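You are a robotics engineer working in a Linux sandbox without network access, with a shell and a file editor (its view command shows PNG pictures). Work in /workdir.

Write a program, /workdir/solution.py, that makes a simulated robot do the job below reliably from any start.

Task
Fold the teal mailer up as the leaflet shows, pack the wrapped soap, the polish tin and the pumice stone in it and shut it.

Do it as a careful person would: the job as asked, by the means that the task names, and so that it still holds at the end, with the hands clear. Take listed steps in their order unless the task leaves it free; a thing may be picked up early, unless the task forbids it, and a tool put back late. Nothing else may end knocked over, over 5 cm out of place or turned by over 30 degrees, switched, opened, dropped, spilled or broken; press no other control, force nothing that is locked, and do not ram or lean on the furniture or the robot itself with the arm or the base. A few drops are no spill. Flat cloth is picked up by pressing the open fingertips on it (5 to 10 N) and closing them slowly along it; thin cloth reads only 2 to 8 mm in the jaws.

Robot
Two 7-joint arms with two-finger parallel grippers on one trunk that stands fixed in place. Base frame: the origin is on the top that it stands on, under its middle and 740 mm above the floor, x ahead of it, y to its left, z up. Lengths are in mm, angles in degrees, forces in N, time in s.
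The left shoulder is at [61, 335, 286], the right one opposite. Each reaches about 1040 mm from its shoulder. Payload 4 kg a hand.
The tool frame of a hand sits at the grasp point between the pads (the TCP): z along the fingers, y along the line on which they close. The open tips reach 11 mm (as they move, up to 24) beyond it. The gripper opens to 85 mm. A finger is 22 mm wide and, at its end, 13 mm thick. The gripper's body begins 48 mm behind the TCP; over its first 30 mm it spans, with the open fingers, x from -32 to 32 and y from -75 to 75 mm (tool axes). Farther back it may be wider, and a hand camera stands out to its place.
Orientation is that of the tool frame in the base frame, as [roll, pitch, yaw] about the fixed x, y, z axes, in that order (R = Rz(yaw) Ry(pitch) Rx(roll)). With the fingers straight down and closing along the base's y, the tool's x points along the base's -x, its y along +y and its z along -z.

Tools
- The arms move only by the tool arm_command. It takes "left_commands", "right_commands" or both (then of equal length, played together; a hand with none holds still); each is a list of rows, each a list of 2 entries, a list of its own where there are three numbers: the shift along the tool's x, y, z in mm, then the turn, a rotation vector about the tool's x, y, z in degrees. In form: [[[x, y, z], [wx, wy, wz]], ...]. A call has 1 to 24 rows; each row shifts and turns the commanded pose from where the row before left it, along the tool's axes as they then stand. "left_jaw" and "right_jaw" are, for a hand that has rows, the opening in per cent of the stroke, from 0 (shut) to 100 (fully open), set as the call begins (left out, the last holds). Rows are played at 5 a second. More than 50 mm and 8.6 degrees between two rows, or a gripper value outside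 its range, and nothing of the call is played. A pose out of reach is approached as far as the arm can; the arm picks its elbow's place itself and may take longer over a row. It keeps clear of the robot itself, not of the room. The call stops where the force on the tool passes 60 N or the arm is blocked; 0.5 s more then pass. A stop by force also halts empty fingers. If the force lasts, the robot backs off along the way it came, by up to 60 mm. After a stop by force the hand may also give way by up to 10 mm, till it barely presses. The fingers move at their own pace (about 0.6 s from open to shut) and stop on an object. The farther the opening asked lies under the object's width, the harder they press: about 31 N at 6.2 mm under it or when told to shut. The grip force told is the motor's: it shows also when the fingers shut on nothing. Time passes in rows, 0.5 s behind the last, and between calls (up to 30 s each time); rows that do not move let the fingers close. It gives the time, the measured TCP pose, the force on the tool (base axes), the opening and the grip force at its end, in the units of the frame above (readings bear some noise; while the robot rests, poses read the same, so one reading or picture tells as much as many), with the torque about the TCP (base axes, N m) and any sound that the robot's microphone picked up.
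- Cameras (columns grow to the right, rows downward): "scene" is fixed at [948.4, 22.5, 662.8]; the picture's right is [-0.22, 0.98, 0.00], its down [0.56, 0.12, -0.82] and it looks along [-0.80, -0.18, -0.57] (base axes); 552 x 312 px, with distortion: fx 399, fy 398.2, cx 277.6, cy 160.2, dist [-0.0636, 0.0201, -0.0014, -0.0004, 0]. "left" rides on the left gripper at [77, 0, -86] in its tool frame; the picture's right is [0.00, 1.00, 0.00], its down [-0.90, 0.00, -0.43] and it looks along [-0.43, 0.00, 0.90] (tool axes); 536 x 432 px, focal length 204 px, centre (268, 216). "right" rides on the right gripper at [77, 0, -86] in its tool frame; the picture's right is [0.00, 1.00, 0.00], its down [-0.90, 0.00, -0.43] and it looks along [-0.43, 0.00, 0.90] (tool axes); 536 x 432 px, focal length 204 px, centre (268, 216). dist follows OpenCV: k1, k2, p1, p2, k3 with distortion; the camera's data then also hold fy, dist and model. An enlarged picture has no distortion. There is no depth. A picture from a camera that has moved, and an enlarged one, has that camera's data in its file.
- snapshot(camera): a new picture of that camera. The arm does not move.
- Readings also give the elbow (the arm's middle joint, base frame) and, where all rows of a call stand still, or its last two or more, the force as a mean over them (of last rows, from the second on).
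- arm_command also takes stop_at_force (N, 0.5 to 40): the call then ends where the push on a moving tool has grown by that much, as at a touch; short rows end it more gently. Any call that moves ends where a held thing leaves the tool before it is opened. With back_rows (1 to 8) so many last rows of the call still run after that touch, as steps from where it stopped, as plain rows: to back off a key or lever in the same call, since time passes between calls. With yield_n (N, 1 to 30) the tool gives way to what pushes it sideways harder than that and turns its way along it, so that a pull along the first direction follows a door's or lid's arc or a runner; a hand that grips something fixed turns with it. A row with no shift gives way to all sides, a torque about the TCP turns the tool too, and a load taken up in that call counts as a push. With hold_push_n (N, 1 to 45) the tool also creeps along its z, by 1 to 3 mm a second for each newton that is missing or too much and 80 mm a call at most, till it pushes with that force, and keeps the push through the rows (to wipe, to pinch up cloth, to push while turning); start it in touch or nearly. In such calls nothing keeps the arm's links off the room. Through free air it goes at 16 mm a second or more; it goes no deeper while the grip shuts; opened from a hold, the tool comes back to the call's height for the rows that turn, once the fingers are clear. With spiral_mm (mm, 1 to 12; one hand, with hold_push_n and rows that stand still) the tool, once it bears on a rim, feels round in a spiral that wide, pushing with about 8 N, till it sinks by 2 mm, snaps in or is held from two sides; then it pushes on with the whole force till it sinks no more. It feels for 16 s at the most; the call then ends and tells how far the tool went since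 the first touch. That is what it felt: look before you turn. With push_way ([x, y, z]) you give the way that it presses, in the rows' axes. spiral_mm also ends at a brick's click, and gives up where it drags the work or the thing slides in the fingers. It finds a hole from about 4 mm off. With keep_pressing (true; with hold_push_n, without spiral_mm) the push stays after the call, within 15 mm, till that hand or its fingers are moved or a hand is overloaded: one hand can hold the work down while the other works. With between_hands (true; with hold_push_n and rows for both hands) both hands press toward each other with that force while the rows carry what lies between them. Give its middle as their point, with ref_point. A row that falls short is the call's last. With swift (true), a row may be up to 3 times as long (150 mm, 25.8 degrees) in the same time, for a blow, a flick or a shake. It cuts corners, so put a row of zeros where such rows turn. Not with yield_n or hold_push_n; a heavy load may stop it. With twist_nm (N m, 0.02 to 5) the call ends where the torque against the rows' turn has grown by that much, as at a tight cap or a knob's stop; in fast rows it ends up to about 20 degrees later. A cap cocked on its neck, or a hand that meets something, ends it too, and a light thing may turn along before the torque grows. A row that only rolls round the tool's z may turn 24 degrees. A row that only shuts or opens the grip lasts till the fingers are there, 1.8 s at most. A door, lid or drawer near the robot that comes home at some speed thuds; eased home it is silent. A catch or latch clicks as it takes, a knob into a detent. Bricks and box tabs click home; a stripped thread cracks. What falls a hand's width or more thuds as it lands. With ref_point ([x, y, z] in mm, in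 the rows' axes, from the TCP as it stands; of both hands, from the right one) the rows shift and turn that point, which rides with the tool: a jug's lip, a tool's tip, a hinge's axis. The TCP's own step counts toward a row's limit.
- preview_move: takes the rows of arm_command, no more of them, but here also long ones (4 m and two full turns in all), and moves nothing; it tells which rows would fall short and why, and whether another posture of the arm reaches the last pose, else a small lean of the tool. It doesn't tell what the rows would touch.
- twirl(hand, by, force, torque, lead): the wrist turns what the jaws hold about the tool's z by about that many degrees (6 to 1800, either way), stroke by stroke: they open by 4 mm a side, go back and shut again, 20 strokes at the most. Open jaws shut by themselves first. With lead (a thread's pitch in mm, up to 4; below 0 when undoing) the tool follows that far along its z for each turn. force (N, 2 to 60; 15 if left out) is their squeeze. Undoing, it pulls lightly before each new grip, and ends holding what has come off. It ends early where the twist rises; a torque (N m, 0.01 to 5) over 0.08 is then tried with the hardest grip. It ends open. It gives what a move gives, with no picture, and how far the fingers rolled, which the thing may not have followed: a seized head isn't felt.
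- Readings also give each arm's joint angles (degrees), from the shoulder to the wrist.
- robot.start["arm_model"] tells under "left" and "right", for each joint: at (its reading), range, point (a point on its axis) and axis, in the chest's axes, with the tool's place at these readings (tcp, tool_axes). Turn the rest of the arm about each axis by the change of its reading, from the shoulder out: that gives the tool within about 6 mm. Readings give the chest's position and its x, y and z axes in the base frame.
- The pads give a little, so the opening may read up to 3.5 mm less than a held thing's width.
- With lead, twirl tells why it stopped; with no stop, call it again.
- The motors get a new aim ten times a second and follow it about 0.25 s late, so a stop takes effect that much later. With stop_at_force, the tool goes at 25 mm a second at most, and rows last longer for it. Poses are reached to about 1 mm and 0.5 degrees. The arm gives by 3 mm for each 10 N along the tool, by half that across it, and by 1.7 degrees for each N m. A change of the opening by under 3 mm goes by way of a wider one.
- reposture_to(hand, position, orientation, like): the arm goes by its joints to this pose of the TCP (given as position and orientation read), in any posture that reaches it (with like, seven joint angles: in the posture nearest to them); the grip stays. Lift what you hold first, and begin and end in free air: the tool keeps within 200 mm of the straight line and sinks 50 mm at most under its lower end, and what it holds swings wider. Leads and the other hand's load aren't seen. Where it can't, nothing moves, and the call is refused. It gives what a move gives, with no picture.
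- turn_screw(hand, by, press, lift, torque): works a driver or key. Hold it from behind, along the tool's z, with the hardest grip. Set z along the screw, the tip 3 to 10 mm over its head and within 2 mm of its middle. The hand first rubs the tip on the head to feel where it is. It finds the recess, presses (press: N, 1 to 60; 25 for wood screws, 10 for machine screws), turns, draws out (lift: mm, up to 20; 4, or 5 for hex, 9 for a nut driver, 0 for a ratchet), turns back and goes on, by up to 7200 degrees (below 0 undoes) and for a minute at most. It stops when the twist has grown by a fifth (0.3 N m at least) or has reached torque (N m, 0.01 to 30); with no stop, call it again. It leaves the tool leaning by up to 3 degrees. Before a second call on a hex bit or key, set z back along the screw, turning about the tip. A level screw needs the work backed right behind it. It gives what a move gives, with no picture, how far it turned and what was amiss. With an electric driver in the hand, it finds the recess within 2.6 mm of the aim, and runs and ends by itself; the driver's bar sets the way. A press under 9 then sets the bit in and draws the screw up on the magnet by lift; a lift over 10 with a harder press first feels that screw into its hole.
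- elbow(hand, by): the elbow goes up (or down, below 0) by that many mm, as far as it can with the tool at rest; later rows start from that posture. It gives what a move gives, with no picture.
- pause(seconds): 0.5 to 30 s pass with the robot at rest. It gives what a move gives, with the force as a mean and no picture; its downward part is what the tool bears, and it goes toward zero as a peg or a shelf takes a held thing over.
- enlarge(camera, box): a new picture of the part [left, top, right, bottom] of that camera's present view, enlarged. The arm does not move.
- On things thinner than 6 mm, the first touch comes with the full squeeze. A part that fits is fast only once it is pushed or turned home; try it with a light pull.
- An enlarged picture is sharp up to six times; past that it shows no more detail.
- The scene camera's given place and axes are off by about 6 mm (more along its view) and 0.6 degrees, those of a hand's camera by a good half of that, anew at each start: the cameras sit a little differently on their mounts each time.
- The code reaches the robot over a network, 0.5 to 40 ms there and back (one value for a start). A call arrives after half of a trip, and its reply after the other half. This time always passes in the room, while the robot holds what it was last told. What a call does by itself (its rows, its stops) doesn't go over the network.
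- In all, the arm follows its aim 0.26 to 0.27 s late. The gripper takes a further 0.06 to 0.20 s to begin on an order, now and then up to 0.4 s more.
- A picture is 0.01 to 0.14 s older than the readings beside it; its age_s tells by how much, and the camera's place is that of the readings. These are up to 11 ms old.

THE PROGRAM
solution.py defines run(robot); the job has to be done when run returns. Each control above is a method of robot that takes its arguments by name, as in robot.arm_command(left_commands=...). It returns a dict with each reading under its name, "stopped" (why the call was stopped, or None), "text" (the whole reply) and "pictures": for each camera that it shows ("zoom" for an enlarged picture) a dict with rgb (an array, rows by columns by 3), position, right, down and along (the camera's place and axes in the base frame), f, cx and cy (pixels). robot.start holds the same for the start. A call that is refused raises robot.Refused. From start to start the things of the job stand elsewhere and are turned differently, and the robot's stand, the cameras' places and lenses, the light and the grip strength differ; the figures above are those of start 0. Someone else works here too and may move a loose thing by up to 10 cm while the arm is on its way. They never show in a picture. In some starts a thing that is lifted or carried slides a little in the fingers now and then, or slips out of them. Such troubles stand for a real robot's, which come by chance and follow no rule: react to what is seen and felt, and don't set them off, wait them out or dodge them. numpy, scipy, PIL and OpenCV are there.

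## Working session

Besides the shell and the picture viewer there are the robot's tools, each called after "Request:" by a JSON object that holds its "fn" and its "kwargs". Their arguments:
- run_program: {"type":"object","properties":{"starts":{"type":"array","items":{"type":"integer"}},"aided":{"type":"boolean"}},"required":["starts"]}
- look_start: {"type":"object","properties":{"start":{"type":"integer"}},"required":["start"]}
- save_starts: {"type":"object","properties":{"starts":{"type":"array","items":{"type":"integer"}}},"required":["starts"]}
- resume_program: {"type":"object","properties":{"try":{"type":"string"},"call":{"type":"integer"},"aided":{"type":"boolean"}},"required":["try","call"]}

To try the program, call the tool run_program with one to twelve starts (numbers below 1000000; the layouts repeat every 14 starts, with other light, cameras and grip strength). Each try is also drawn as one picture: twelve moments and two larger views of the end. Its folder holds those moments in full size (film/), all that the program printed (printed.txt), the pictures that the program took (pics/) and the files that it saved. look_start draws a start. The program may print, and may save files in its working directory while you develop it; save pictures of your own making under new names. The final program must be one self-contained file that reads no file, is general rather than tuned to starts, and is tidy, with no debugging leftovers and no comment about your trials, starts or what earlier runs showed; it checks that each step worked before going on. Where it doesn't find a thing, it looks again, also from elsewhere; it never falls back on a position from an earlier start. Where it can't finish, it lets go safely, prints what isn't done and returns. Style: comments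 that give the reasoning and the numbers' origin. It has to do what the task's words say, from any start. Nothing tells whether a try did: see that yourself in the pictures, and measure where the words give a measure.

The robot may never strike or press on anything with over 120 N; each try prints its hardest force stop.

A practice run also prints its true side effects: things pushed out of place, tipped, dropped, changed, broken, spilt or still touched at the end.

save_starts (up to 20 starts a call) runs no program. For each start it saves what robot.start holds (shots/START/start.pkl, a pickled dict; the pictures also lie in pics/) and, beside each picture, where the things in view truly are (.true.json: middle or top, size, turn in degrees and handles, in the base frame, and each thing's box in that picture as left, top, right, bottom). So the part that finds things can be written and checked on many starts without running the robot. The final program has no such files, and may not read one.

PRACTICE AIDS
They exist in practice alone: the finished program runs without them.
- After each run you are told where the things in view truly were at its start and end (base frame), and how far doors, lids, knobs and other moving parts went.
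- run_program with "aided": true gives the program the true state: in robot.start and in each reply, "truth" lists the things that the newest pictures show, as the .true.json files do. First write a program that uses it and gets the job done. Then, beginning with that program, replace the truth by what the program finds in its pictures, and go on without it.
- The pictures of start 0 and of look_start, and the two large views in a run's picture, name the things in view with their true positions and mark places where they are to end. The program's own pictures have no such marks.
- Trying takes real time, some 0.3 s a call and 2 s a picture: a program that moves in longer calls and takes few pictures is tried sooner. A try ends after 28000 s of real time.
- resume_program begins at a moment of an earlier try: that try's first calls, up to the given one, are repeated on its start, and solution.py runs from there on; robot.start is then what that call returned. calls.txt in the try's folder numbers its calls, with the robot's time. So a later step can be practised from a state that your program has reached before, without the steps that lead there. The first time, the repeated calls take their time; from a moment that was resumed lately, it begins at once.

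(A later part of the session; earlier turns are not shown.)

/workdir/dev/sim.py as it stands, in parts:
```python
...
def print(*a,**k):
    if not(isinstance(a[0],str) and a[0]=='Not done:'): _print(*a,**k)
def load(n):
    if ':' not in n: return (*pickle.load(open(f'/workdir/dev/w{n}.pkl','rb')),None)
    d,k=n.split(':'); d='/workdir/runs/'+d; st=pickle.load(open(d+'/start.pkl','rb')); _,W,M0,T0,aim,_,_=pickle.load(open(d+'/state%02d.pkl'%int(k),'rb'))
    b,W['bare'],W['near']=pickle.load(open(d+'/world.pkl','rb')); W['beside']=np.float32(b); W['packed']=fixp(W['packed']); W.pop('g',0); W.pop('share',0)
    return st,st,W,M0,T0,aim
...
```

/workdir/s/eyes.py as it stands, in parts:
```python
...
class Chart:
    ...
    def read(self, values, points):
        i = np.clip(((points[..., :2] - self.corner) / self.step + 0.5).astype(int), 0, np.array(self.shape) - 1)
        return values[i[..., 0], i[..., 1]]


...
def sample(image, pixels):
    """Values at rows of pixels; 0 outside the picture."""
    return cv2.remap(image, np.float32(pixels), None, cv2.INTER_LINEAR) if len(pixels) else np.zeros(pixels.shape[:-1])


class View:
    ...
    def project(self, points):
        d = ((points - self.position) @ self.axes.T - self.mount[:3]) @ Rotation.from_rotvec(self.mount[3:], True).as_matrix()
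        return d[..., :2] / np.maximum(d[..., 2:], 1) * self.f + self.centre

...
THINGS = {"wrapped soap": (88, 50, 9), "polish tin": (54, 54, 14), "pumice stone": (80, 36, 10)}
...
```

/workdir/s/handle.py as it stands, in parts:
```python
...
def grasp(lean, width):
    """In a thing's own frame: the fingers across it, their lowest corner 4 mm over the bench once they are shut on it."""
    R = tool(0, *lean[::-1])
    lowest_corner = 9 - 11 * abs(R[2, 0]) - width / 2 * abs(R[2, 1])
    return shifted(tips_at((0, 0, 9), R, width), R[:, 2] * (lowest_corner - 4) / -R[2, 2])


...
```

```bash
cd /workdir && cat s/plan.py
```

```text
# ----------------------------------------------------------------- planning
# What hands and card keep clear of: its height, how much it leans away, the least margin, the margin beyond that which
# costs nothing, and the cost of coming closer than the least. The neighbours' boards are low, but rods up to 150 mm
# stand on them. Goods that are in the way can be set aside.
OBSTACLES = {
    "feet": (350, 0, 8, 25, np.inf), "mast": (900, 0, 8, 25, np.inf), "mast's foot": (95, 0, 5, 20, np.inf),
    "leaflets": (900, 0.4, 5, 20, np.inf), "boards": (35, 0, 3, 15, np.inf), "rods": (165, 0, 0, 25, 1.5),
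    **{name: (18, 0, 3, 12, 1.2) for name in THINGS},
}
TOP, LEAN, LEAST, AMPLE, PRICE = np.array(list(OBSTACLES.values()), np.float32).T
LOAD = np.array([(-50, 50, -30, 30, -5, 45)])  # any of the goods in the jaws, as a box in the tool frame


def shortfall(margin, ample):
    """The cost of a margin: none if it is ample, 1 at 0, endless below."""
    return np.where(margin < 0, np.inf, np.maximum(0, 1 - margin / ample) ** 2)


def crowding(margins):
    return np.where(margins < 0, PRICE, np.minimum(PRICE / 2, 1) * np.maximum(0, 1 - margins / AMPLE) ** 2).sum(-1)


def lowest(points):
    """All obstacles stand on the bench, so that only the lowest point over each spot counts."""
    return thinned(points[np.argsort(points[:, 2])], (10, 10, 1e4))


def stacked(poses):
    return np.array([p for p, _ in poses]), np.array([R for _, R in poses])


def arm_gap(a, b):
    """The distance between the middles of two arms, less their 50 mm radius. The grippers are left to hand_gap."""
    apart = size(a[..., :, None, :] - b[..., None, :, :])
    apart[..., -3:, -3:] = np.inf
    return apart.min((-1, -2)) - 100


def hand_gap(a, a_width, b, b_width):
    if size((a[0] - 80 * a[1][:, 2]) - (b[0] - 80 * b[1][:, 2])) > 290:
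        return 30
    return min(gap(a, hull(a_width), skin(b, b_width)), gap(b, hull(b_width), skin(a, a_width)))


class Option:
    """One way for a hand to do a step. Each frame is a pose on the work, the opening, and the folds that it makes.

    The first frame is in free air. `grip` names the hold that the option takes, if any."""

    def __init__(self, frames, cost=0, choice=None, grip=None):
        self.frames, self.cost, self.choice, self.grip = frames, np.full(2, 1.0) * cost, choice, grip
        self.p, self.R = stacked([frame[0] for frame in frames])

    def cloud(self):
        return lowest(np.vstack([skin(pose, width) for pose, width, _ in self.frames]))

    def at(self, places):
        return spread(places, self.p), spins(places)[:, None] @ self.R

    def poses(self, frame):
        return [frame.pose(pose) for pose, _, _ in self.frames]


def options(frames, cost, grip=lambda c: None, **choices):
    """An option for each combination of the choices; its frames, cost and grip are functions of the combination."""
    combinations = [SimpleNamespace(**dict(zip(choices, values))) for values in itertools.product(*choices.values())]
    return [Option(frames(c), cost(c), c, grip(c)) for c in combinations]


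class Space:
    """What stands where, and which places, poses and paths have room."""

    def __init__(self, rig):
        self.rig, self.M, self.folds, self.things = rig, None, {}, {}
        self.grips, self.tried, self.dead_ends = dict.fromkeys(HANDS), [], []
        self.normal, self.edge, self.bare = U, np.inf, None
        self.beside = np.full(BENCH.shape + (len(OBSTACLES),), 999, np.float32)
        plate = np.maximum(MAST_PLATE[0, 0:4:2] - BENCH.xy, BENCH.xy - MAST_PLATE[0, 1:4:2]).max(-1)
        self.mark("feet", np.min([size(BENCH.xy - s[:2]) for s in rig.shoulder.values()], 0) - 50)
        self.mark("mast", from_mast(lifted(BENCH.xy, 50)) - 22)
        self.mark("mast's foot", np.minimum(size(BENCH.xy) - 52, plate))
        # Until the bench has been looked at, the hands stay high and ahead.
        self.mark("leaflets", BENCH.xy[..., 0] - 170)
        self.mark("rods", -1)

    def mark(self, name, distance):
        self.beside[..., list(OBSTACLES).index(name)] = distance

    def note(self, name, frame):
        """Notes where one of the goods lies on the bench; None while it doesn't."""
        self.things[name] = frame
        self.mark(name, footprint(name, frame.inv(lifted(BENCH.xy, 0))) if frame else 999)

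    def depth(self, points):
        """How far in from the bench's edge."""
        return self.edge - points[..., :2] @ self.normal[:2]

    def margins(self, points):
        z = np.float32(points[..., 2:])
        return np.maximum(BENCH.read(self.beside, points) + z * LEAN, z - TOP).min(-2, initial=999) - LEAST

    def card_margins(self, places, points):
        flat, raised = (self.margins(spread(places, lowest(points[(points[:, 2] < 6) == low]))) for low in (True, False))
        flat[:, :3] = np.maximum(flat[:, :3], AMPLE[:3] / 2)  # flat card slides under the robot's feet
        return np.minimum(flat, raised)

    def cover(self, places, name):
        """From 0 to 1: how much the raised card is in the way of a hand that comes for a thing."""
        points = card(self.folds)
        raised = spread(places, lowest(points[points[:, 2] > 25]))
        return ramp(size(raised[..., :2] - self.things[name].c[:2]).min(1, initial=999), 90, 0)

    def arm(self, hand, p, R):
        return links(self.rig.shoulder[hand], p, R)

    def arm_margins(self, hand, p, R):
        """From the arm's limits, between its links and the mast, and from the sector behind its shoulder."""
        shoulder = self.rig.shoulder[hand]
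        outward = np.degrees(np.arctan2((p[..., 1] - shoulder[1]) * np.sign(shoulder[1]), p[..., 0] - shoulder[0]))
        return np.stack([slack(shoulder, p, R), from_mast(self.arm(hand, p, R)).min(-1) - 78, 4 * (118 - abs(outward - 12))], -1)

    def rate(self, option, places):
        """What an option costs each hand at each place, from the arm's limits, from what stands around, and from ways not found."""
        p, R = option.at(places)
        costs = np.array([shortfall(self.arm_margins(hand, p, R).min(1), 30).sum(1) for hand in HANDS])
        some = np.isfinite(costs).any(0)
        costs[:, some] += crowding(self.margins(spread(places[some], option.cloud)))
        for hand, (q, Q) in self.dead_ends:  # a degree counts like 2 mm
            costs[HANDS.index(hand)] += 2.5 * ramp(size(p[:, 0] - q) + 80 * size(size(R[:, 0] - Q)), 170, 50)
        return costs + option.cost[:, None]

    def regrasp(self, option):
        return np.array([0.25 * bool(option.grip and option.grip != self.grips[hand]) for hand in HANDS])[:, None]

    def places(self, shuffle=0):
        """Where the mailer may be brought, cheapest first, with the cost of that. The flat blank can't be turned.

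        Each `shuffle` shifts the grid by another part of a step, so that a narrow gap is found at last."""
        part = shuffle * np.array([0.62, 0.41, 0.27]) % 1
        if self.folds.get("front", 0) < 45:
            places = self.M.row + table(range(-150, 151, 15), range(-150, 151, 15), [0]) + part * (15, 15, 0)
            costs = 0.8 + self.M.off(places) / 200
        else:
            depth, along, turn = (table(range(20, 220, 13), range(-480, 481, 24), range(-90, 91, 15)) - part * (13, 24, 15)).T
            centres = np.outer(self.edge - depth, self.normal) + np.outer(along, np.cross(Z, self.normal))
            places = np.column_stack([centres[:, :2], bearing(self.normal) + 90 + turn])
            costs = 0.35 + self.M.off(places) / 700
        return places[np.argsort(costs)], np.sort(costs)

    def choose(self, works, holds, give=5, overhang=0, shared=None, spacing=np.inf, reluctance=0, shunned=(), exposed=()):
        """The cheapest place of the mailer, hand, working option and holding option.

        The hand's body may push flaps aside by `give` mm, and the floor may jut over the bench's edge by `overhang`.
        The hold lasts for the first `shared` frames; the hands should be within `spacing` of each other in u.
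        Any move of the mailer costs `reluctance` more, and so does the neighbourhood of the `shunned` places.
        The card had better not cover the goods, least of all the `exposed` ones."""
        rest = card(self.folds)
        moved = [state[size(state - rest) > 4] for state in (card({**self.folds, **folds}) for _, _, folds in works[0].frames)]
        moving, held = thinned(np.vstack(moved), 6), thinned(np.vstack([rest, *moved[:shared]]), 6)

        @functools.cache
        def fitting(option):
            """What it costs on the card itself."""
            if option in works:
                margin = min(gap(pose, hull(width)[FINGERS:], card({**self.folds, **folds})) for pose, width, folds in option.frames) + give - 1.5
                cost = 4 - margin / 2 if -1.5 * give < margin < 0 else shortfall(margin, 5 + give)  # at need, flaps give farther
                return cost + 0.5 * self.tried.count(option.choice)
            return shortfall(gap(option.frames[-1][0], hull(option.frames[-1][1])[FINGERS:], held) - 1.5, 5)

        @functools.cache
        def together(work, hold):
            least = 30
            for pose, width, _ in sorted(work.frames[:shared], key=lambda frame: size(frame[0][0] - hold.p[-1]))[:5]:
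                least = min(least, hand_gap(pose, width, *hold.frames[-1][:2])) if least > 6 else least
            return shortfall(least - 6, 20) + ((work.p[0, 0] - hold.p[-1, 0]) / spacing) ** 2

        def rated(group, places, limit):
            costs = np.full((len(group), 2, len(places)), np.inf)
            for i, option in enumerate(group):
                if option.cost.min() < limit:
                    costs[i] = self.rate(option, places) + self.regrasp(option)
                    costs[i] += fitting(option) if costs[i].min() < limit else np.inf
            return costs

        best = SimpleNamespace(cost=np.inf)
        cheapest = sum(min(option.cost.min() for option in group) for group in (works, holds) if group)
        places, moves = self.places(len(shunned) + len(self.tried))
        batches = [(self.M.row, np.zeros(1))] + [(places[i:i + 400], moves[i:i + 400] + reluctance) for i in range(0, len(places), 400)]
        for places, base in batches:
            if base[0] + cheapest > best.cost - 0.15:
                break
            stays, support = base[0] == 0, self.depth(spread(places, CORNERS["floor"])).min(1) + overhang - 8
            base = base + shortfall(support, 14) + crowding(self.card_margins(places, moving if stays else np.vstack([rest, moving])))
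            base += sum(2 * ramp(place.off(places), 140, 40) for place in shunned)
            base += sum((3 if name in exposed else 0.5) * self.cover(places, name) for name in THINGS if self.things[name])
            places, base = (values[base + cheapest < best.cost] for values in (places, base))
            if not len(places):
                continue
            limit = best.cost - base.min()
            work_costs = rated(works, places, limit) + base
            hold_costs = rated(holds, places, best.cost - work_costs.min())[:, ::-1] if holds and work_costs.min() < best.cost else 0 * base[None, None]
            bounds = work_costs.min(0) + hold_costs.min(0)
            for h, i in zip(*np.unravel_index(np.argsort(bounds, None)[:40], bounds.shape)):
                if bounds[h, i] >= best.cost:
                    break
                hand, place = HANDS[h], self.M if stays else Frame(*places[i])
                if not holds:
                    best = SimpleNamespace(cost=bounds[h, i], place=place, hand=hand, work=works[work_costs[:, h, i].argmin()], hold=None)
                    break
                costs = work_costs[:, h, i, None] + hold_costs[:, h, i]
                for w, k in zip(*np.unravel_index(np.argsort(costs, None)[:300], costs.shape)):
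                    if costs[w, k] >= best.cost:
                        break
                    cost = costs[w, k] + together(works[w], holds[k])
                    if cost < best.cost:
                        mine, theirs = self.arm(hand, *works[w].at(place.row)), self.arm(other(hand), *holds[k].at(place.row))
                        crossed = (theirs[0, -1, -1, 1] - mine[0, :shared, -1, 1]) * (1, -1)[h]
                        cost += shortfall(arm_gap(mine[0, :shared], theirs[0, -1]).min() - 10, 50) + max(0, crossed.max()) / 70
                    if cost < best.cost:
                        best = SimpleNamespace(cost=cost, place=place, hand=hand, work=works[w], hold=holds[k])
        if best.cost == np.inf:
            raise Failed("there is no room for it")
        best.moving = moving
        return best

    def free(self, hand, path, width, care):
        """Whether a hand gets along a path with that share of its margins. Near the ends it may be as close to things as it is there."""
        rig, partner = self.rig, other(hand)
        poses = [rig.aim[hand]] + between(rig.aim[hand], path, 30, 10)
        p, R = stacked(poses)
        boxes = np.vstack([hull(width), LOAD]) if rig.loaded == hand else hull(width)
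        points = np.vstack([skin_at(round(width)), *points_on(boxes[-1:])])

        def kept(margins, ample):
            margins = np.reshape(margins, (len(p), -1))
            near = [margins[end] - 2 + np.maximum(0, size(p - p[end]) - 100)[:, None] / 4 for end in (0, -1)]
            return (margins >= np.minimum(ample * care, np.minimum(*near))).all()

        if not (kept(self.arm_margins(hand, p, R), 5) and kept(self.margins(points @ R.transpose(0, 2, 1) + p[:, None]), 12)
                and kept(arm_gap(self.arm(hand, p, R), self.arm(partner, *rig.aim[partner])), 15)
                and (rig.loaded != hand or kept(self.depth(p), 25))):
            return False
        cardboard = self.M.out(card(self.folds)) if self.M else np.zeros((0, 3))
        return kept([(gap(pose, boxes, cardboard), hand_gap(pose, width, rig.aim[partner], rig.width(partner))) for pose in poses], 15)

    def ways(self, hand, goal):
        """Paths to a pose: draw back, swing round the shoulder at some height with the wrist rolling evenly, come in."""
        shoulder = self.rig.shoulder[hand]

        def raised(pose, height, backward):
            way = -pose[1][:, 2] if backward else Z
            return shifted(pose, way * max(0, height - pose[0][2]) / way[2])

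        def polar(p, R):
            return np.array([bearing(p - shoulder), size((p - shoulder)[:2]), p[2], posture(shoulder, p, R)[2], *R[:, 2]])

        def from_polar(around, far, z, roll, *down):
            p, across = shoulder * (1, 1, 0) + heading(around) * far + Z * z, unit(np.cross(V, down))
            R = np.column_stack([across, np.cross(unit(down), across), unit(down)])
            return p, R @ rot(Z, posture(shoulder, p, R)[2] - roll)

        def swing(heights, backward, bulge):
            a, b = map(raised, (self.rig.aim[hand], goal), heights, backward)
            rows = np.linspace(polar(*a), polar(*b), 7) + np.outer(sn(np.linspace(0, 180, 7)), (*bulge, 0, 0, 0, 0))
            return [a, *(from_polar(*row) for row in rows[1:-1]), b, goal]

        yield [goal]
        for bulge, height, *backward in itertools.product((0, 80, -70, 170), (130, 190, 250, 320), (1, 0), (1, 0)):
            path = swing((height, height), backward, (0, bulge, 0))
            yield from [path[:1] + path[-2:], path][bool(bulge):]
        rng = np.random.default_rng(0)  # at the limit of its reach, the arm gets round the lid by few ways only
        for _ in range(80):
            yield swing(rng.uniform(90, 300, 2), rng.integers(0, 2, 2), rng.uniform((-20, -120, 0), (20, 120, 70)))

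    def draw_near(self, hand, goal, jaws, halts=2):
        """Follows a free path to a pose, all but its last stretch. False if there is none."""
        rig, half = self.rig, []
        paths = (path for care in (1, 0.3) for path in self.ways(hand, goal) if self.free(hand, path, jaws.get(hand, rig.width(hand)), care))
        for path in itertools.islice(paths, 4):
            if rig.reaches(hand, path[:-1] or path):
                if path[:-1]:
                    rig.move({hand: path[:-1]}, jaws=jaws)
                    rig.straighten(hand)
                return True
            half = max(half, path[:len(path) // 2], key=len)
        if not (halts and half and rig.reaches(hand, half)):
            return False
        rig.move({hand: half})  # a long swing may twist the arm against a stop, unless it is straightened on the way
        rig.straighten(hand)
        return self.draw_near(hand, goal, jaws, halts - 1)

    def travel(self, hand, poses, width=None):
        """Takes a hand through free air to the first of some poses, in a posture from which it can follow the rest."""
        rig = self.rig
        up = [shifted(rig.aim[hand], Z * max(0, 270 - rig.aim[hand][0][2]))]
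        if rig.flipped(hand) and self.free(hand, up, rig.width(hand), 0.3) and rig.reaches(hand, up):
            rig.move({hand: up})
            rig.straighten(hand)
        jaws = {} if width is None else {hand: width}
        if not (self.draw_near(hand, poses[0], jaws) and rig.reaches(hand, poses)):
            self.dead_ends.append((hand, poses[0]))
            raise NoWay(f"the {hand} hand finds no way")
        rig.move({hand: poses[:1]}, jaws=jaws)
        rig.settle(hand)
        rig.straighten(hand)
        rig.trail[hand] = [poses[0]]

    def go_to_best(self, hand, places, height, costs):
        """Takes a hand, upright and at that height, to the cheapest of some places that it finds a way to."""
        upright = Option([((Z * height, tool(0)), 85, {})])
        for _ in range(4):
            totals = costs + self.rate(upright, places)[HANDS.index(hand)]
            with contextlib.suppress(NoWay):
                if totals.min() < np.inf:
                    return self.travel(hand, upright.poses(Frame(*places[totals.argmin()])))
        raise NoWay(f"the {hand} hand finds no free place")

    def make_way(self, hand, poses, room=190):
        """Parks a hand above the lid's height, clear of the poses that the other one is about to take."""
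        rig, partner = self.rig, other(hand)
        p, R = stacked([rig.aim[partner]] + between(rig.aim[partner], poses, 60, 30))
        theirs = cKDTree(np.vstack([p, *self.arm(partner, p, R)]))

        def distance(p, R):
            return theirs.query(np.concatenate([p[:, None], self.arm(hand, p, R)[:, 4:]], 1))[0].min(1)

        if distance(*stacked([rig.aim[hand]]))[0] > room and rig.aim[hand][0][2] > 240:
            return
        around, far, turn = table(range(-75, 76, 15), (370, 440, 510), (-60, 0, 60)).T
        places = np.column_stack([rig.shoulder[hand][:2] + np.column_stack([far * cs(around), far * sn(around)]), around + turn])
        p = lifted(places[:, :2], 270)
        costs = 6 * np.maximum(0, 1 - distance(p, spins(places) @ tool(0)) / (room + 70))
        costs += (size(p - rig.aim[hand][0]) + abs(wrap(places[:, 2] - bearing(rig.aim[hand][1][:, 0])))) / 900
        if self.M:  # out of the scene camera's way
            sight = cKDTree(np.linspace(self.M.c, rig.robot.start["pictures"]["scene"]["position"], 30))
            costs += 0.6 * np.maximum(0, 1 - sight.query(p + 80 * Z)[0] / 220)
        self.go_to_best(hand, places, 270, costs)
```

```bash
cd /workdir && W=200 ./lg 080_start56 12 | head -70; echo; W=220 ./lg 080_start63 12 | head -40
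```

```text
=== 12 pack the wrapped soap call 559 t 767 cpu 73
 plan 1.01 at [282. -40.2 120.2] stay right [lea=(0,0) tur=-90] hold [None] 0.0s
560 769s let_go L[101,1,24] F[0,0,0] w44.2 [1,-1],0.8 rwt=81 
561 770s let_go L[101,-1,85] F[-1,0,-1] w44.2 [1,-1],0.8 
564 elbow left [106,-14,129,103,12,68,-10] 
565 reposture_to left [-24,11,7,102,-2,67,2] 
571 elbow right [69,42,-19,69,13,71,137] 
 see wrapped soap [168. 227. 45.] true [166.0,224.0,9.0] 45.0
578 796s pick R[286,-36,42] F[0,-1,0] w67.1 [1,-1],0.8 
 see wrapped soap [171. 255. 47.] true [187.0,274.0,9.0] 45.0
581 798s pick R[309,-52,30] F[0,0,0] w67.1 [1,-1],0.8 
582 800s pick R[310,-52,9] F[1,0,2] w67.1 [1,-1],0.8 
583 802s pick R[310,-52,5] F[0,0,0] w51.0 [1,-1],0.8 
584 803s pick R[311,-52,46] F[1,0,-1] w51.0 [1,-1],0.8 
591 elbow right [72,23,20,116,-11,43,-14] 
594 elbow right [71,25,20,117,-12,40,-14] 
 look#596 [280.3 -40.3 121.1] [-1,-2],-0.1,tilt4 share 0.70 bw=81/84 l=-32/-32 0.1s
 slid [-0. -0. -0.] true [-34. -22. -17.] 1
597 816s lay_in R[25,6,96] F[1,0,0] w51.0 [-1,-2],-0.1,tilt5 
598 819s set_down R[25,5,44] F[0,1,-1] w50.6 [1,10],-0.1,tilt24 STOP stopped in row 7 (right hand): the force on the tool changed by as much as was asked; the commanded pose now lies on the row's line
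FAILED the wrapped soap comes down on something
599 820s withdraw L[424,-372,248] F[1,-1,0] w44.2 [0,11],-0.1,tilt25 
600 823s withdraw R[24,6,105] F[0,0,0] w50.6 [0,11],-1.1,tilt31 
610 837s set_down R[310,-58,16] F[0,1,-1] w49.9 [7,-3],1.9 
611 838s set_down R[310,-59,7] F[-1,0,3] w49.9 [7,-3],1.9 
612 840s set_down R[310,-58,7] F[0,0,0] w58.1 [7,-3],1.9 
613 842s put R[309,-59,103] F[1,0,0] w58.1 [7,-3],1.9 
617 elbow right [28,11,34,103,-7,68,-51] 
620 elbow right [28,11,34,103,-7,68,-51] 
634 elbow left [60,23,-24,79,9,81,60] 
643 elbow right [52,7,14,98,-2,76,-63] 
653 elbow right [54,8,-19,97,3,76,62] 
 look#655 [277.2 -33.7 122.7] [0,-2],0.3 share 0.73 bw=84/83 l=-32/-32 3.0s

=== 12 pack the wrapped soap call 557 t 766 cpu 67
 plan 0.47 at [273. -35.5 104.8] stay right [lea=(0,0) tur=-90] hold [None] 0.0s
558 768s let_go L[100,2,26] F[0,0,-1] w44.4 [0,1],0.2 
559 770s let_go L[102,1,85] F[0,1,0] w44.4 [0,1],0.2 
561 772s travel L[398,-177,228] F[1,0,0] w44.4 [0,1],0.2 STOP stopped in row 12 (left hand): the arm was blocked (upper arm on something outside) 
FAILED stopped in row 12 (left hand): the arm was blocked (upper arm on something outside)
562 775s withdraw L[405,-183,231] F[0,1,0] w44.4 [0,1],0.2 STOP stopped in row 3 (left hand): the arm was blocked (upper arm on something outside) 
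563 776s withdraw L[405,-183,242] F[1,0,0] w85.4 [0,1],0.2 
564 777s withdraw R[-84,28,80] F[0,0,1] w44.8 [0,1],0.2 
565 780s withdraw R[-84,8,136] F[-1,1,1] w44.8 [0,1],0.2 
573 elbow left [77,19,34,84,-11,80,-57] 
579 elbow left [74,25,14,83,-6,72,6] 
589 elbow left [37,11,26,102,-5,68,66] 
597 elbow right [39,17,-26,97,8,68,-8] 
602 elbow right [37,12,-45,95,9,77,56] 
 look#604 [267. -36.7 104.8] [-1,-5],0.2 share 0.72 bw=88/84 l=-33/-29 3.0s
```

```bash
cd /workdir && ls runs/080_start63 | head -20; sed -n 555,565p runs/080_start63/calls.txt | cut -c1-300; grep -n "elbow\|reposture" runs/080_start63/log.txt | tail -60 | head -30; python3 - <<'E'
import pickle,glob,numpy as np
for f in sorted(glob.glob('/workdir/runs/080_start63/look*.pkl')):
    n=int(f[-8:-4])
    if 430<n<610:
        d=pickle.load(open(f,'rb')); now=d['raw'][0][3]
        print(n,now['left_joint angles'],now['left_elbow'],now['left_position'])
E
```

```text
calls.txt
film
film.png
log.txt
look0058.pkl
look0067.pkl
look0072.pkl
look0088.pkl
look0100.pkl
look0111.pkl
look0120.pkl
look0126.pkl
look0140.pkl
look0148.pkl
look0215.pkl
look0221.pkl
look0235.pkl
look0241.pkl
look0248.pkl
look0261.pkl
555 766.3 s arm_command
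556 766.3 s snapshot
557 766.3 s enlarge
558 768.3 s arm_command
559 769.5 s arm_command
560 769.6 s preview_move
561 772.5 s arm_command
562 774.6 s arm_command
563 776.1 s arm_command
564 776.9 s arm_command
565 779.9 s arm_command
17:42 reposture_to right [55, -4, -9, 120, -1, 65, 67] 
25:48 elbow right [-58, 30, 29, 75, -14, 78, -48] 
27:51 elbow right [-67, 29, 13, 75, -6, 77, -54] 
30:56 elbow left [90, 46, 20, 86, -18, 52, -110] 
51:82 elbow right [-17, 19, -35, 128, 7, 40, 23] 
54:86 elbow right [3, 30, -14, 134, 3, 20, 28] 
71:105 elbow right [-66, 29, 16, 75, -8, 77, 67] 
94:138 elbow right [6, 28, -15, 127, 2, 29, 25] 
106:151 elbow left [14, 9, 17, 99, -3, 72, 64] 
109:155 elbow left [13, 11, 17, 102, -4, 68, 64] 
144:204 elbow right [-60, 30, 25, 74, -13, 78, 10] 
147:208 elbow right [-60, 30, 26, 76, -12, 77, 11] 
150:213 elbow left [82, 54, 17, 58, -15, 69, -115] 
162:228 elbow left [47, 11, 20, 102, -4, 68, -55] 
174:246 elbow left [75, 19, 14, 117, -27, 35, -117] 
194:268 elbow right [-68, 29, 12, 75, -6, 77, 65] 
267:364 elbow right [10, 38, 18, 101, -44, 68, -9] 
270:368 elbow right [13, 45, 14, 107, -53, 56, -3] 
282:382 elbow right [25, 22, 13, 132, -44, 34, -18] 
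293:396 elbow right [43, 12, 34, 102, -7, 69, -52] 
300:405 elbow left [95, 29, 16, 116, 12, 32, 103] 
310:418 elbow right [35, 44, 20, 96, -24, 50, -109] 
366:480 elbow left [62, 39, 17, 91, -14, 52, 66] 
380:497 elbow right [-3, 33, -17, 120, -12, 29, 14] 
391:509 elbow right [2, 33, 16, 120, -22, 70, -52] 
447:573 elbow left [77, 19, 34, 84, -11, 80, -57] 
450:579 elbow left [74, 25, 14, 83, -6, 72, 6] 
454:589 elbow left [37, 11, 26, 102, -5, 68, 66] 
457:597 elbow right [39, 17, -26, 97, 8, 68, -8] 
459:602 elbow right [37, 12, -45, 95, 9, 77, 56] 
438 [92.2, 35.9, 14.6, 117.6, 13.9, 21.5, 102.2] [55.9, 81.4, 625.1] [191.3, -76.6, 49.4]
467 [92.9, 36.2, 15.3, 117.8, 14.4, 21.1, 101.7] [52.9, 79.4, 627.1] [193.2, -76.5, 48.7]
482 [61.7, 39.3, 16.7, 90.7, -13.8, 51.9, 66.2] [192.6, 98.9, 612.0] [375.5, -69.4, 106.0]
490 [86.8, 34.9, 43.6, 129.5, -47.2, 32.7, -21.3] [81.6, 86.0, 624.1] [245.6, 61.3, 51.8]
499 [86.3, 35.0, 43.3, 129.5, -47.4, 32.6, -20.9] [81.2, 84.5, 628.2] [246.0, 60.9, 50.9]
505 [86.1, 35.1, 43.2, 129.4, -47.7, 32.7, -21.1] [83.8, 85.8, 629.1] [246.5, 61.1, 50.6]
514 [86.1, 35.1, 43.1, 129.5, -47.8, 32.4, -21.0] [82.3, 86.3, 624.7] [246.5, 61.1, 50.0]
521 [86.6, 35.5, 43.9, 129.5, -48.8, 32.8, -19.9] [80.6, 82.0, 626.8] [246.2, 60.4, 49.2]
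526 [86.6, 35.6, 43.9, 129.5, -48.8, 32.9, -20.0] [80.6, 82.0, 626.8] [246.2, 60.4, 49.1]
541 [86.4, 35.7, 43.6, 129.6, -49.0, 32.8, -19.7] [83.6, 83.9, 623.9] [245.6, 60.9, 48.1]
557 [86.1, 35.8, 43.4, 129.4, -48.8, 32.8, -19.6] [84.9, 80.3, 626.0] [245.9, 60.4, 47.5]
604 [76.8, 19.4, 34.2, 83.9, -10.9, 80.1, -57.0] [98.9, 190.2, 681.5] [323.4, -20.2, 316.3]
```

```bash
cd /workdir && grep -H "slid" runs/07[5-9]_*/log.txt runs/080_*/log.txt | sed 's/runs\///; s/\/log.txt://; s/  */ /g' | head -70
```

```text
075_start13 slid [ 0. -0. -0.] true [ 4. 0. -16.] 1
075_start13 slid [ 0. -0. -0.] true [ 1. 1. -16.] 1
075_start13 slid [ 1. -0. -0.] true [ 3. -0. -16.] 0
075_start14 slid [ 0. 0. -0.] true [ -0. 0. -16.] 0
075_start14 slid [ 0. 0. -0.] true [ -0. 0. -16.] 0
075_start14 slid [-0. -0. 0.] true [ 3. -0. -18.] 0
076_start5 slid [0. 0. 0.] true [ -0. -2. -16.] 0
076_start5 slid [0. 7. 0.] true [ 0. -1. -15.] 0
076_start5 slid [ 0. 7. -0.] true [ 1. 3. -29.] 3
076_start6 slid [-3.9 -1.1 -0. ] true [ -8. -2. -18.] 0
076_start6 slid [-4.8 -1.3 -0. ] true [ 1. 1. -14.] 0
076_start6 slid [-1. -0.3 -0. ] true [ 1. -0. -17.] 0
077_start1 slid [0. 0. 0.] true [ 1. 0. -15.] 0
077_start1 slid [-6.8 -1.7 -0. ] true [ -3. -0. -18.] 0
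077_start1 slid [-1. -0.3 -0. ] true [ -0. -0. -17.] 0
077_start10 slid [ 0. 0. -0.] true [ 2. 0. -15.] 0
077_start10 slid [-2.9 -0.7 0. ] true [ 1. 1. -16.] 0
077_start10 slid [-1.9 -0.5 -0. ] true [ -6. -2. -18.] 1
077_start16 slid [0. 0. 0.] true [ 1. -0. -16.] 0
077_start16 slid [ 0. -3. -0.] true [ -1. -3. -18.] 0
077_start16 slid [ 0. -3. 0.] true [ -0. -6. -21.] 0
077_start9 slid [0. 0. 0.] true [ 3. 1. -17.] 0
077_start9 slid [-6.7 -2. -0. ] true [ -1. 0. -15.] 0
077_start9 slid [0. 0. 0.] true [ 2. 0. -17.] 0
080_start53 slid [ 0. 0. -0.] true [ 2. 0. -17.] 0
080_start53 slid [-1. -0.3 -0. ] true [ -2. -0. -16.] 0
080_start53 slid [-1.9 -0.5 -0. ] true [ 0. -0. -16.] 0
080_start54 slid [0. 0. 0.] true [ 2. 0. -15.] 0
080_start56 slid [-0. -0. -0.] true [-34. -22. -17.] 1
080_start63 slid [0. 0. 0.] true [ 1. 0. -21.] 0
080_start63 slid [ 7.7 2. -0. ] true [ 1. 1. -12.] 0
080_start63 slid [ 1.9 0.5 -0. ] true [ 2. 0. -17.] 0
```

```bash
cd /workdir && W=200 ./lg 080_start56 13 15 | head -60
```

```text
=== 13 pack the wrapped soap call 655 t 884 cpu 77
 plan 3.66 at [277.2 -33.7 122.7] stay right [lea=(0,0) tur=-90] hold [None] 0.1s
 see wrapped soap [196. 283. 48.] true [198.0,286.0,9.0] 48.0
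662 893s pick R[310,-103,48] F[0,0,0] w67.1 [0,-2],0.3 
 see wrapped soap [194. 283. 49.] true [198.0,286.0,9.0] 48.0
665 894s pick R[311,-101,34] F[0,0,-1] w67.1 [0,-2],0.3 
666 896s pick R[310,-101,12] F[0,0,0] w67.1 [0,-2],0.3 
667 898s pick R[310,-103,9] F[-1,-1,0] w50.2 [0,-2],0.3 
668 899s pick R[311,-103,48] F[0,-1,-1] w50.2 [0,-2],0.3 
675 913s set_down R[-30,244,22] F[0,0,-1] w49.8 [17,-39],6.3,tilt59 l=-33 
676 915s set_down R[-30,243,12] F[0,0,1] w49.8 [17,-39],6.3,tilt59 STOP stopped in row 3 (right hand): the force on the tool changed by as much as was asked; the commanded pose now lies on the row's l
677 916s set_down R[-30,243,13] F[0,0,0] w57.8 [17,-39],6.3,tilt59 
678 918s put R[-30,240,107] F[0,0,-1] w57.8 [17,-39],6.3,tilt59 
 plan 6.81 at [277.2 -33.7 122.7] stay left [lea=(0,0) tur=90] hold [None] 0.1s
683 elbow right [-11,31,32,76,-16,78,73] 
 see wrapped soap [ 85. -194. 44.] true [86.0,-193.0,11.0] -136.0
691 934s pick L[-30,248,48] F[0,1,0] w67.4 [17,-39],6.3,tilt59 
 see wrapped soap [ 85. -194. 44.] true [86.0,-193.0,11.0] -136.0
694 936s pick L[-30,247,35] F[0,0,-1] w67.4 [17,-39],6.3,tilt59 
695 937s pick L[-30,249,13] F[-1,-1,0] w67.4 [17,-39],6.3,tilt59 
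696 939s pick L[-31,249,9] F[0,0,0] w52.2 [17,-39],6.3,tilt59 
697 940s pick L[-31,248,50] F[0,0,0] w52.2 [17,-39],6.3,tilt59 
701 elbow right [-64,29,19,75,-9,77,67] 
705 elbow left [92,46,19,74,-21,73,-114] 
708 elbow left [92,46,19,74,-21,73,-114] 
709 959s set_down L[-31,242,22] F[0,0,-1] w50.6 [17,-39],6.3,tilt59 
710 960s set_down L[-31,242,20] F[0,1,0] w50.6 [16,-40],5.3,tilt60 tf=2 STOP stopped in row 3 (left hand): the force on the tool changed by as much as was asked; the commanded pose now lies on the row
711 962s set_down L[-30,242,21] F[-1,0,0] w58.2 [16,-40],5.3,tilt60 
712 963s put L[-29,242,106] F[0,0,-1] w58.2 [16,-40],5.3,tilt60 
 plan 6.81 at [277.2 -33.7 122.7] stay left [lea=(0,0) tur=90] hold [None] 0.1s
716 elbow right [-64,29,19,75,-9,77,68] 
720 elbow left [81,31,-18,95,24,50,24] 
723 elbow left [83,35,-14,97,25,44,23] 
737 elbow left [86,30,-19,66,9,86,63] 
740 elbow left [86,30,-19,66,9,85,63] 
749 elbow right [6,-20,-26,118,-9,80,-31] 
755 elbow right [32,-13,-36,124,-8,66,14] 
760 elbow right [76,-19,-14,119,-4,79,70] 
 see wrapped soap [ 88. -191. 45.] true [89.0,-190.0,11.0] 45.0
 plan 6.74 at [277.2 -33.7 122.7] stay left [lea=(0,0) tur=90] hold [None] 0.1s
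781 elbow left [84,34,14,57,-8,90,-66] 
784 elbow left [84,34,14,58,-8,89,-66] 
801 elbow left [60,10,18,102,-3,68,64] 
805 elbow right [25,-18,-15,118,-4,79,-40] 
810 elbow right [48,-12,-24,125,-5,66,9] 
815 elbow right [70,-19,-19,119,-6,80,72] 
 see wrapped soap [ 88. -191. 45.] true [89.0,-190.0,11.0] 45.0
 plan 6.74 at [277.2 -33.7 122.7] stay left [lea=(0,0) tur=90] hold [None] 0.1s
821 elbow right [-15,30,25,75,-12,78,-50] 
824 elbow right [-15,30,25,75,-12,78,-50] 
836 elbow right [-59,30,27,76,-14,77,11] 
839 elbow left [86,33,18,59,-10,89,-64] 
842 elbow left [86,33,18,60,-10,88,-64] 
850 elbow left [86,30,-20,66,10,86,63] 
853 elbow left [86,30,-20,66,10,85,63] 
863 elbow right [26,-18,-14,118,-4,79,-40] 
869 elbow right [49,-12,-23,125,-5,66,9] 
874 elbow right [73,-20,-16,119,-6,80,71] 
 see wrapped soap [ 88. -191. 46.] true [89.0,-190.0,11.0] 45.0
 plan 6.74 at [277.2 -33.7 122.7] stay left [lea=(0,0) tur=90] hold [None] 0.1s
```

```bash
cd /workdir && awk '$1>=667 && $1<=678' runs/080_start56/log.txt | cut -c1-200; cat s/geo.py | sed -n 1,277p
```

```text
667 898s pick R[310,-103,9] F[-1,-1,0] w50.2 dM=[0, -2],0.3    
668 899s pick R[311,-103,48] F[0,-1,-1] w50.2 dM=[0, -2],0.3    
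670 905s travel R[65,151,228] F[-1,0,-1] w50.2 dM=[0, -2],0.3    
671 907s travel R[-31,241,228] F[-1,-1,-1] w50.2 dM=[0, -2],0.3    
673 909s travel R[-31,239,100] F[0,0,0] w50.2 dM=[4, -20],2.3,tilt7 l=-35   
674 909s settle R[-30,242,104] F[0,1,-1] w50.2 dM=[4, -20],2.3,tilt6    
675 913s set_down R[-30,244,22] F[0,0,-1] w49.8 dM=[17, -39],6.3,tilt59 l=-33   
676 915s set_down R[-30,243,12] F[0,0,1] w49.8 dM=[17, -39],6.3,tilt59   STOP stopped in row 3 (right hand): the force on the tool changed by as much as was asked; the commanded pose now lies on the r
677 916s set_down R[-30,243,13] F[0,0,0] w57.8 dM=[17, -39],6.3,tilt59    
678 918s put R[-30,240,107] F[0,0,-1] w57.8 dM=[17, -39],6.3,tilt59    
"""Folds the teal mailer, packs the soap, the polish tin and the pumice stone, and shuts it.

The mailer's frame has its origin under the middle of the floor panel, u along the floor's length and
v toward the lid. Lengths are in mm, angles in degrees, forces in N.

A crease springs back: it rests at about 0.6 of the angle that it was held at. So every flap is folded
far beyond its place. One hand does that while the other holds the card. The hands are bulky and the
arms stand close to the work, so before each step a planner chooses where the mailer is to lie, which
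hand works and how both are turned. The cameras then fit a model of the card to its teal outline.
"""
import contextlib
import functools
import itertools
from types import SimpleNamespace

import cv2
import numpy as np
from scipy import ndimage
from scipy.spatial import cKDTree
from scipy.spatial.transform import Rotation

U, V, Z = np.eye(3)
HANDS = ("left", "right")


class Failed(Exception):
    """A step did not work."""


class NoWay(Failed):
    """A plan can't be carried out, though nothing has gone wrong with the work."""


def sn(a):
    return np.sin(np.radians(a))


def cs(a):
    return np.cos(np.radians(a))


def size(v):
    return np.linalg.norm(v, axis=-1)


def unit(v):
    return np.asarray(v, float) / size(v)[..., None]


def bearing(v):
    return np.degrees(np.arctan2(v[1], v[0]))


def heading(deg):
    return np.array([cs(deg), sn(deg), 0])


def rot(axis, deg):
    x, y, z = unit(axis)
    k = np.array([[0, -z, y], [z, 0, -x], [-y, x, 0]])
    return np.eye(3) + sn(deg) * k + (1 - cs(deg)) * k @ k


def wrap(deg):
    return (deg + 180) % 360 - 180


def ramp(values, zero, one):
    return np.clip((values - zero) / (one - zero), 0, 1)


def other(hand):
    return HANDS[hand == "left"]


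def shifted(pose, by):
    return pose[0] + by, pose[1]


def lifted(points, z):
    points = np.asarray(points, float)
    return np.concatenate([points, np.full(points.shape[:-1] + (1,), z)], -1)


def thinned(points, step):
    return points[np.unique((points / step).round(), axis=0, return_index=True)[1]]


def table(*columns):
    """All combinations, one in each row."""
    return np.array(list(itertools.product(*columns)), float).reshape(-1, len(columns))


class Frame:
    """A place and a turn on the bench."""

    def __init__(self, x, y, yaw):
        self.c, self.yaw, self.R, self.row = np.array([x, y, 0.0]), yaw, rot(Z, yaw), np.array([[x, y, yaw]], float)

    def out(self, p):
        return np.asarray(p, float) @ self.R.T + self.c

    def inv(self, p):
        return (np.asarray(p, float) - self.c) @ self.R

    def pose(self, pose):
        return self.out(pose[0]), self.R @ pose[1]

    def local(self, pose):
        return self.inv(pose[0]), self.R.T @ pose[1]

    def toward(self, goal):
        """Places on the straight way to another frame."""
        way = goal.row - self.row
        way[0, 2] = wrap(way[0, 2])
        return self.row + np.linspace(0, 1, 2 + int(self.off(goal.row)[0] / 20))[:, None] * way

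    def off(self, places):
        """About how far a corner of the box is from where it would be at these places."""
        return size(places[:, :2] - self.c[:2]) + 2 * abs(wrap(places[:, 2] - self.yaw))


def spins(places):
    """Many frames at once are `places`: rows of x, y and yaw."""
    c, s = cs(places[:, 2]), sn(places[:, 2])
    return np.stack([c, -s, 0 * c, s, c, 0 * c, 0 * c, 0 * c, 0 * c + 1], 1).reshape(-1, 3, 3)


def spread(places, points):
    return points @ spins(places).transpose(0, 2, 1) + lifted(places[:, None, :2], 0)


# --------------------------------------------------------------- the mailer
def mirrored(half):
    return half + [(-u, v) for u, v in half[::-1]]


# The blank, measured in pictures; the card is 3 mm thick. name: (parent, point on the crease, axis, outline)
# The floor's own angle tips it up about the back crease. Each end strip is outer wall, top and inner wall.
PANELS = {
    "floor": (None, (0, 56.5), -U, mirrored([(103.5, -56.5), (103.5, 56.5)])),
    "front": ("floor", (0, -56.5), -U, mirrored([(11, -116.5), (100, -116.5), (100, -56.5)])),
    "back": ("floor", (0, 56.5), U, mirrored([(100, 56.5), (100, 117.5)])),
    "lid": ("back", (0, 117.5), U, mirrored([(92, 117.5), (92, 226.5)])),
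    "tuck": ("lid", (0, 226.5), U, mirrored([(87, 226.5), (87, 268), (83, 277), (75, 280.5)])),
}
EAR = [(100, 59.5), (151, 59.5), (151, 98.5), (126, 113), (100, 114)]
for side in (1, -1):
    for flap, carrier, crease, outline in (
        ("front ear", "front", 100, [(u, -v) for u, v in EAR]),
        ("back ear", "back", 100, EAR),
        ("outer", "floor", 103.5, [(103.5, -57), (164, -57), (164, 57), (103.5, 57)]),
        ("top", ("outer", side), 164, [(164, -54), (170.5, -53), (170.5, 53), (164, 54)]),
        ("inner", ("top", side), 170.5, [(170.5, -53), (229, -50), (229, 50), (170.5, 53)]),
        ("wing", "lid", 92, [(92, 120), (108, 124), (126, 141), (143, 166), (143, 201), (92, 219)]),
    ):
        PANELS[flap, side] = (carrier, (side * crease, 0), -side * V, [(side * u, v) for u, v in outline])


def along_outline(corners, step):
    corners = np.asarray(corners, float)
    return np.vstack([np.linspace(a, b, max(1, int(size(b - a) / step)), endpoint=False)
                      for a, b in zip(corners, np.roll(corners, -1, 0))])


def depth_in(corners, points):
    polygon = np.asarray(corners, np.float32)
    return np.array([cv2.pointPolygonTest(polygon, (float(u), float(v)), True) for u, v in points])


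def face_of(corners, step=14):
    spans = [np.arange(a + step / 2, b, step) for a, b in zip(np.min(corners, 0), np.max(corners, 0))]
    inside = table(*spans)
    return lifted(np.vstack([along_outline(corners, step / 2), inside[depth_in(corners, inside) > 0]]), 1.5)


def rim_of(corners):
    points = along_outline(corners, 6)
    ahead = np.roll(points, -1, 0) - points
    return np.stack([lifted(points + ahead / 2, 0), lifted(points + ahead / 2, 3), lifted(points + ahead, 0)], 1)


FACES = {name: face_of(panel[3]) for name, panel in PANELS.items()}
RIMS = {name: rim_of(panel[3]) for name, panel in PANELS.items()}
CORNERS = {name: np.vstack([lifted(panel[3], 0), lifted(panel[3], 3)]) for name, panel in PANELS.items()}


def placed(folds):
    """For each panel, the (R, t) that carries it from the flat blank to where the fold angles put it."""
    moves = {None: (np.eye(3), folds.get("slide", 0) * V)}
    for name, (parent, pivot, axis, _) in PANELS.items():
        R, t = moves[parent]
        pivot = np.array([*pivot, 1.5])
        Q = R @ rot(axis, folds[name]) if folds.get(name) else R
        moves[name] = Q, R @ pivot + t - Q @ pivot
    return {name: moves[name] for name in PANELS}


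def folded(points, folds):
    return [points[name] @ R.T + t for name, (R, t) in placed(folds).items()]


def card(folds):
    return np.vstack(folded(FACES, folds))


# -------------------------------------------------------------- the gripper
def tip_z(width):
    """How far the tips reach beyond the TCP: they swing on 57 mm links."""
    return np.sqrt(57.15 ** 2 - (width / 2 - 5.5) ** 2) - 32.9


def tool(camera, forward=0, side=0):
    """Fingers down, camera toward that azimuth; then the wrist leans to -v and to +u."""
    x = heading(camera)
    return rot(U, forward) @ rot(V, side) @ np.column_stack([x, np.cross(-Z, x), -Z])


def tips_at(point, R, width):
    """The pose that puts the middle between the fingertips on a point."""
    return np.asarray(point, float) - R[:, 2] * tip_z(width), R


def pad_at(point, R, width, toward):
    """The pose that puts the tip of one pad, the one on the side `toward`, on a point."""
    return tips_at(np.asarray(point, float) - R[:, 1] * np.sign(R[:, 1] @ toward) * width / 2, R, width)


FINGERS = 8  # so many of the hull's boxes are the fingers


def hull(width):
    """The hand as boxes (x0, x1, y0, y1, z0, z1) in the tool frame, measured in pictures of it."""
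    h, t = width / 2, tip_z(width)
    half = [(-11, 11, h, h + 6, t - 37, t), (-11, 11, h, h + 15, t - 44, t - 7),
            (-11, 11, h, h + 21, t - 44, t - 20), (-11, 11, h, h + 27, t - 44, t - 33),
            (-11, 11, h + 10, h + 31, t - 57, t - 44), (-15, 15, 0.6 * h + 2, h + 13, -48, t - 44),
            (-19, 19, 0, 0.6 * h + 20, -70, -48), (-16, 16, 57, 75, -92, -35), (-14, 14, 30, 60, -92, -78)]
    boxes = [b for x0, x1, y0, y1, z0, z1 in half for b in ((x0, x1, y0, y1, z0, z1), (x0, x1, -y1, -y0, z0, z1))]
    return np.array(boxes + [(-30, 30, -30, 30, -75, -48), (-38, 38, -38, 38, -150, -75), (-58, -38, -14, 14, -115, -75),
                             (38, 91, -13, 13, -108, -72), (38, 85, -43, 43, -165, -130), (-44, 44, -44, 44, -340, -150)], float)


# The edges of one finger, from the tip of its pad's face; it lies toward +y, and its back slopes by 22 degrees.
FINGER = np.array([(x, y, -z) for x in (-11, -4, 4, 11) for z in np.arange(0, 52, 3.5)
                   for y in (0, np.interp(z, (0, 7, 51), (6.5, 13, 31)))])
SHUT = np.vstack([FINGER, FINGER * (1, -1, 1)])


def touching(name, folds, at, R, shape):
    """Where a shape that is turned by R just touches a panel's outer face, opposite the blank's point `at`."""
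    Q, t = placed(folds)[name]
    local = shape @ R.T @ Q
    depth = depth_in(PANELS[name][3], local[:, :2] + at)
    return Q @ (*at, -local[depth >= min(-1, depth.max()), 2].max()) + t


def gap(pose, boxes, points):
    """Least distance from points to the boxes of a hand; below 0 inside."""
    p = (points - pose[0]) @ pose[1]
    p = p[(abs(p[:, :2]).max(1) < 125) & (p[:, 2] < 70)]
    d = np.maximum(boxes[:, None, 0::2] - p, p - boxes[:, None, 1::2])
    return (size(np.maximum(d, 0)) + np.minimum(d.max(2), 0)).min(initial=30)


def points_on(boxes, shares=(0, 1)):
    return boxes[:, None, 0::2] + table(shares, shares, shares) * (boxes[:, None, 1::2] - boxes[:, None, 0::2])


@functools.cache
def skin_at(width):
    return thinned(np.vstack([*points_on(hull(width)[:-6]), *points_on(hull(width)[-6:], (0, 0.5, 1))]), 5)


def skin(pose, width):
    """Points all over a hand."""
    return skin_at(round(width)) @ pose[1].T + pose[0]
```

```bash
cd /workdir && grep -B1 "slid" runs/080_start5[346]/log.txt runs/080_start63/log.txt runs/077_start1/log.txt | grep look | cut -c1-60; cat dev/v.py; cat dev/ed.py
```

```text
runs/080_start53/log.txt-   look#718 [294.9   2.8 104.7] dM=
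runs/080_start53/log.txt-   look#768 [293.8   5.5 105.1] dM=
runs/080_start53/log.txt-   look#823 [294.4   5.  104.8] dM=
runs/080_start54/log.txt-   look#469 [236.6 -28.  105.6] dM=
runs/080_start56/log.txt-   look#596 [280.3 -40.3 121.1] dM=
runs/080_start63/log.txt-   look#627 [265.9 -36.8 104.7] dM=
runs/080_start63/log.txt-   look#680 [272.6 -35.  104. ] dM=
runs/080_start63/log.txt-   look#735 [273.8 -37.1 105. ] dM=
runs/077_start1/log.txt-   look#646 [241.7 -54.  104.3] dM=[
runs/077_start1/log.txt-   look#693 [248.4 -52.4 104.2] dM=[
runs/077_start1/log.txt-   look#746 [241.7 -53.9 104.2] dM=[
import sys; A=sys.argv[1:]; __name__='x'; exec(open('/workdir/dev/lk.py').read())
rows=[]
for n in A[1:]:
    L=load(A[0],int(n)); ims=[]
    for v in L.views[-4:]:
        im=np.uint8(v.rgb*(0.6+0.4*v.open[...,None])).copy()
        cs_,_=cv2.findContours(np.uint8(v.teal),cv2.RETR_LIST,cv2.CHAIN_APPROX_NONE); cv2.drawContours(im,cs_,-1,(255,0,0),1)
        for c in shape_of(L.M,L.folds)[1]: cv2.polylines(im,[np.int32(v.project(c[:len(c)//2]))],True,(255,255,0),1)
        ims.append(cv2.resize(im,None,fx=432/im.shape[0],fy=432/im.shape[0]))
    rows.append(np.hstack(ims))
W=max(r.shape[1] for r in rows); cv2.imwrite('/tmp/v.png',np.vstack([np.pad(r,((0,0),(0,W-r.shape[1]),(0,0))) for r in rows])[...,::-1])
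import re
def sub(f,a,b,n=1):
    s=open(f).read(); assert s.count(a)>=1,(f,a); assert n==0 or s.count(a)==n,(f,a,s.count(a)); open(f,'w').write(s.replace(a,b))
def cut(f,a,b,new):
    s=open(f).read(); i=s.index(a); j=s.index(b,i) if b else len(s); open(f,'w').write(s[:i]+new+s[j:])
G,R,E_,P,W,H,S=[f'/workdir/s/{n}.py' for n in 'geo rig eyes plan watch handle steps'.split()]
```

```bash
cd /workdir && cat > /tmp/sl.py <<'E'
import sys; __name__='x'; exec(open('/workdir/dev/lk.py').read())
import pickle
ims=[]
for run,n,name in (('080_start53',718,0),('080_start54',469,0),('080_start56',596,0),('080_start63',627,0),('080_start63',680,1),('080_start63',735,2)):
    name=list(THINGS)[name]
    L=load(run,n); v=L.views[0]; d=pickle.load(open(f'/workdir/runs/{run}/look{n:04d}.pkl','rb')); now=d['raw'][0][3]; h=d['raw'][0][1]
    p=np.array(now[h+'_position']); R=Rotation.from_euler('xyz',now[h+'_orientation'],degrees=True).as_matrix()
    lean=(round(np.degrees(np.arcsin(R[2,0]))),0)
    q,Q=grasp((0,0),THINGS[name][1]); middle,along,steps=p-R@Q.T@q,R@Q[0],np.arange(-44,45,2)
    px=v.project(middle+np.outer(THINGS[name][0]/2+steps,along)); val=sample(v.vote,px[None])[0]
    print(run,name,lean,''.join('T' if a>0 else '-' if a<0 else '0' for a in val))
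    im=np.uint8(v.rgb).copy()
    for a in px[::3]: cv2.circle(im,tuple(np.int32(a).tolist()),1,(255,0,0),-1)
    ims.append(im[100:,100:-100])
cv2.imwrite('/tmp/v.png',np.vstack([np.hstack(ims[:3]),np.hstack(ims[3:])])[...,::-1])
E
python3 /tmp/sl.py
```

```text
080_start53 wrapped soap (0, 0) -----------------------TTTTTTTTT--T----------
080_start54 wrapped soap (0, 0) -----------------------TTTTTTTTT-------------
080_start56 wrapped soap (0, 0) ----TTTTTTTTTTTTTTTTTTTTTTTTTT--TTT----------
080_start63 wrapped soap (0, 0) ------------------------TTTTTTTTT------------
080_start63 polish tin (0, 0) ------------------TTTTTTTTTTTTTTTTTTTTTTTTTTT
080_start63 pumice stone (0, 0) -----------------------TTTTTTTTTTTT-T--------
```

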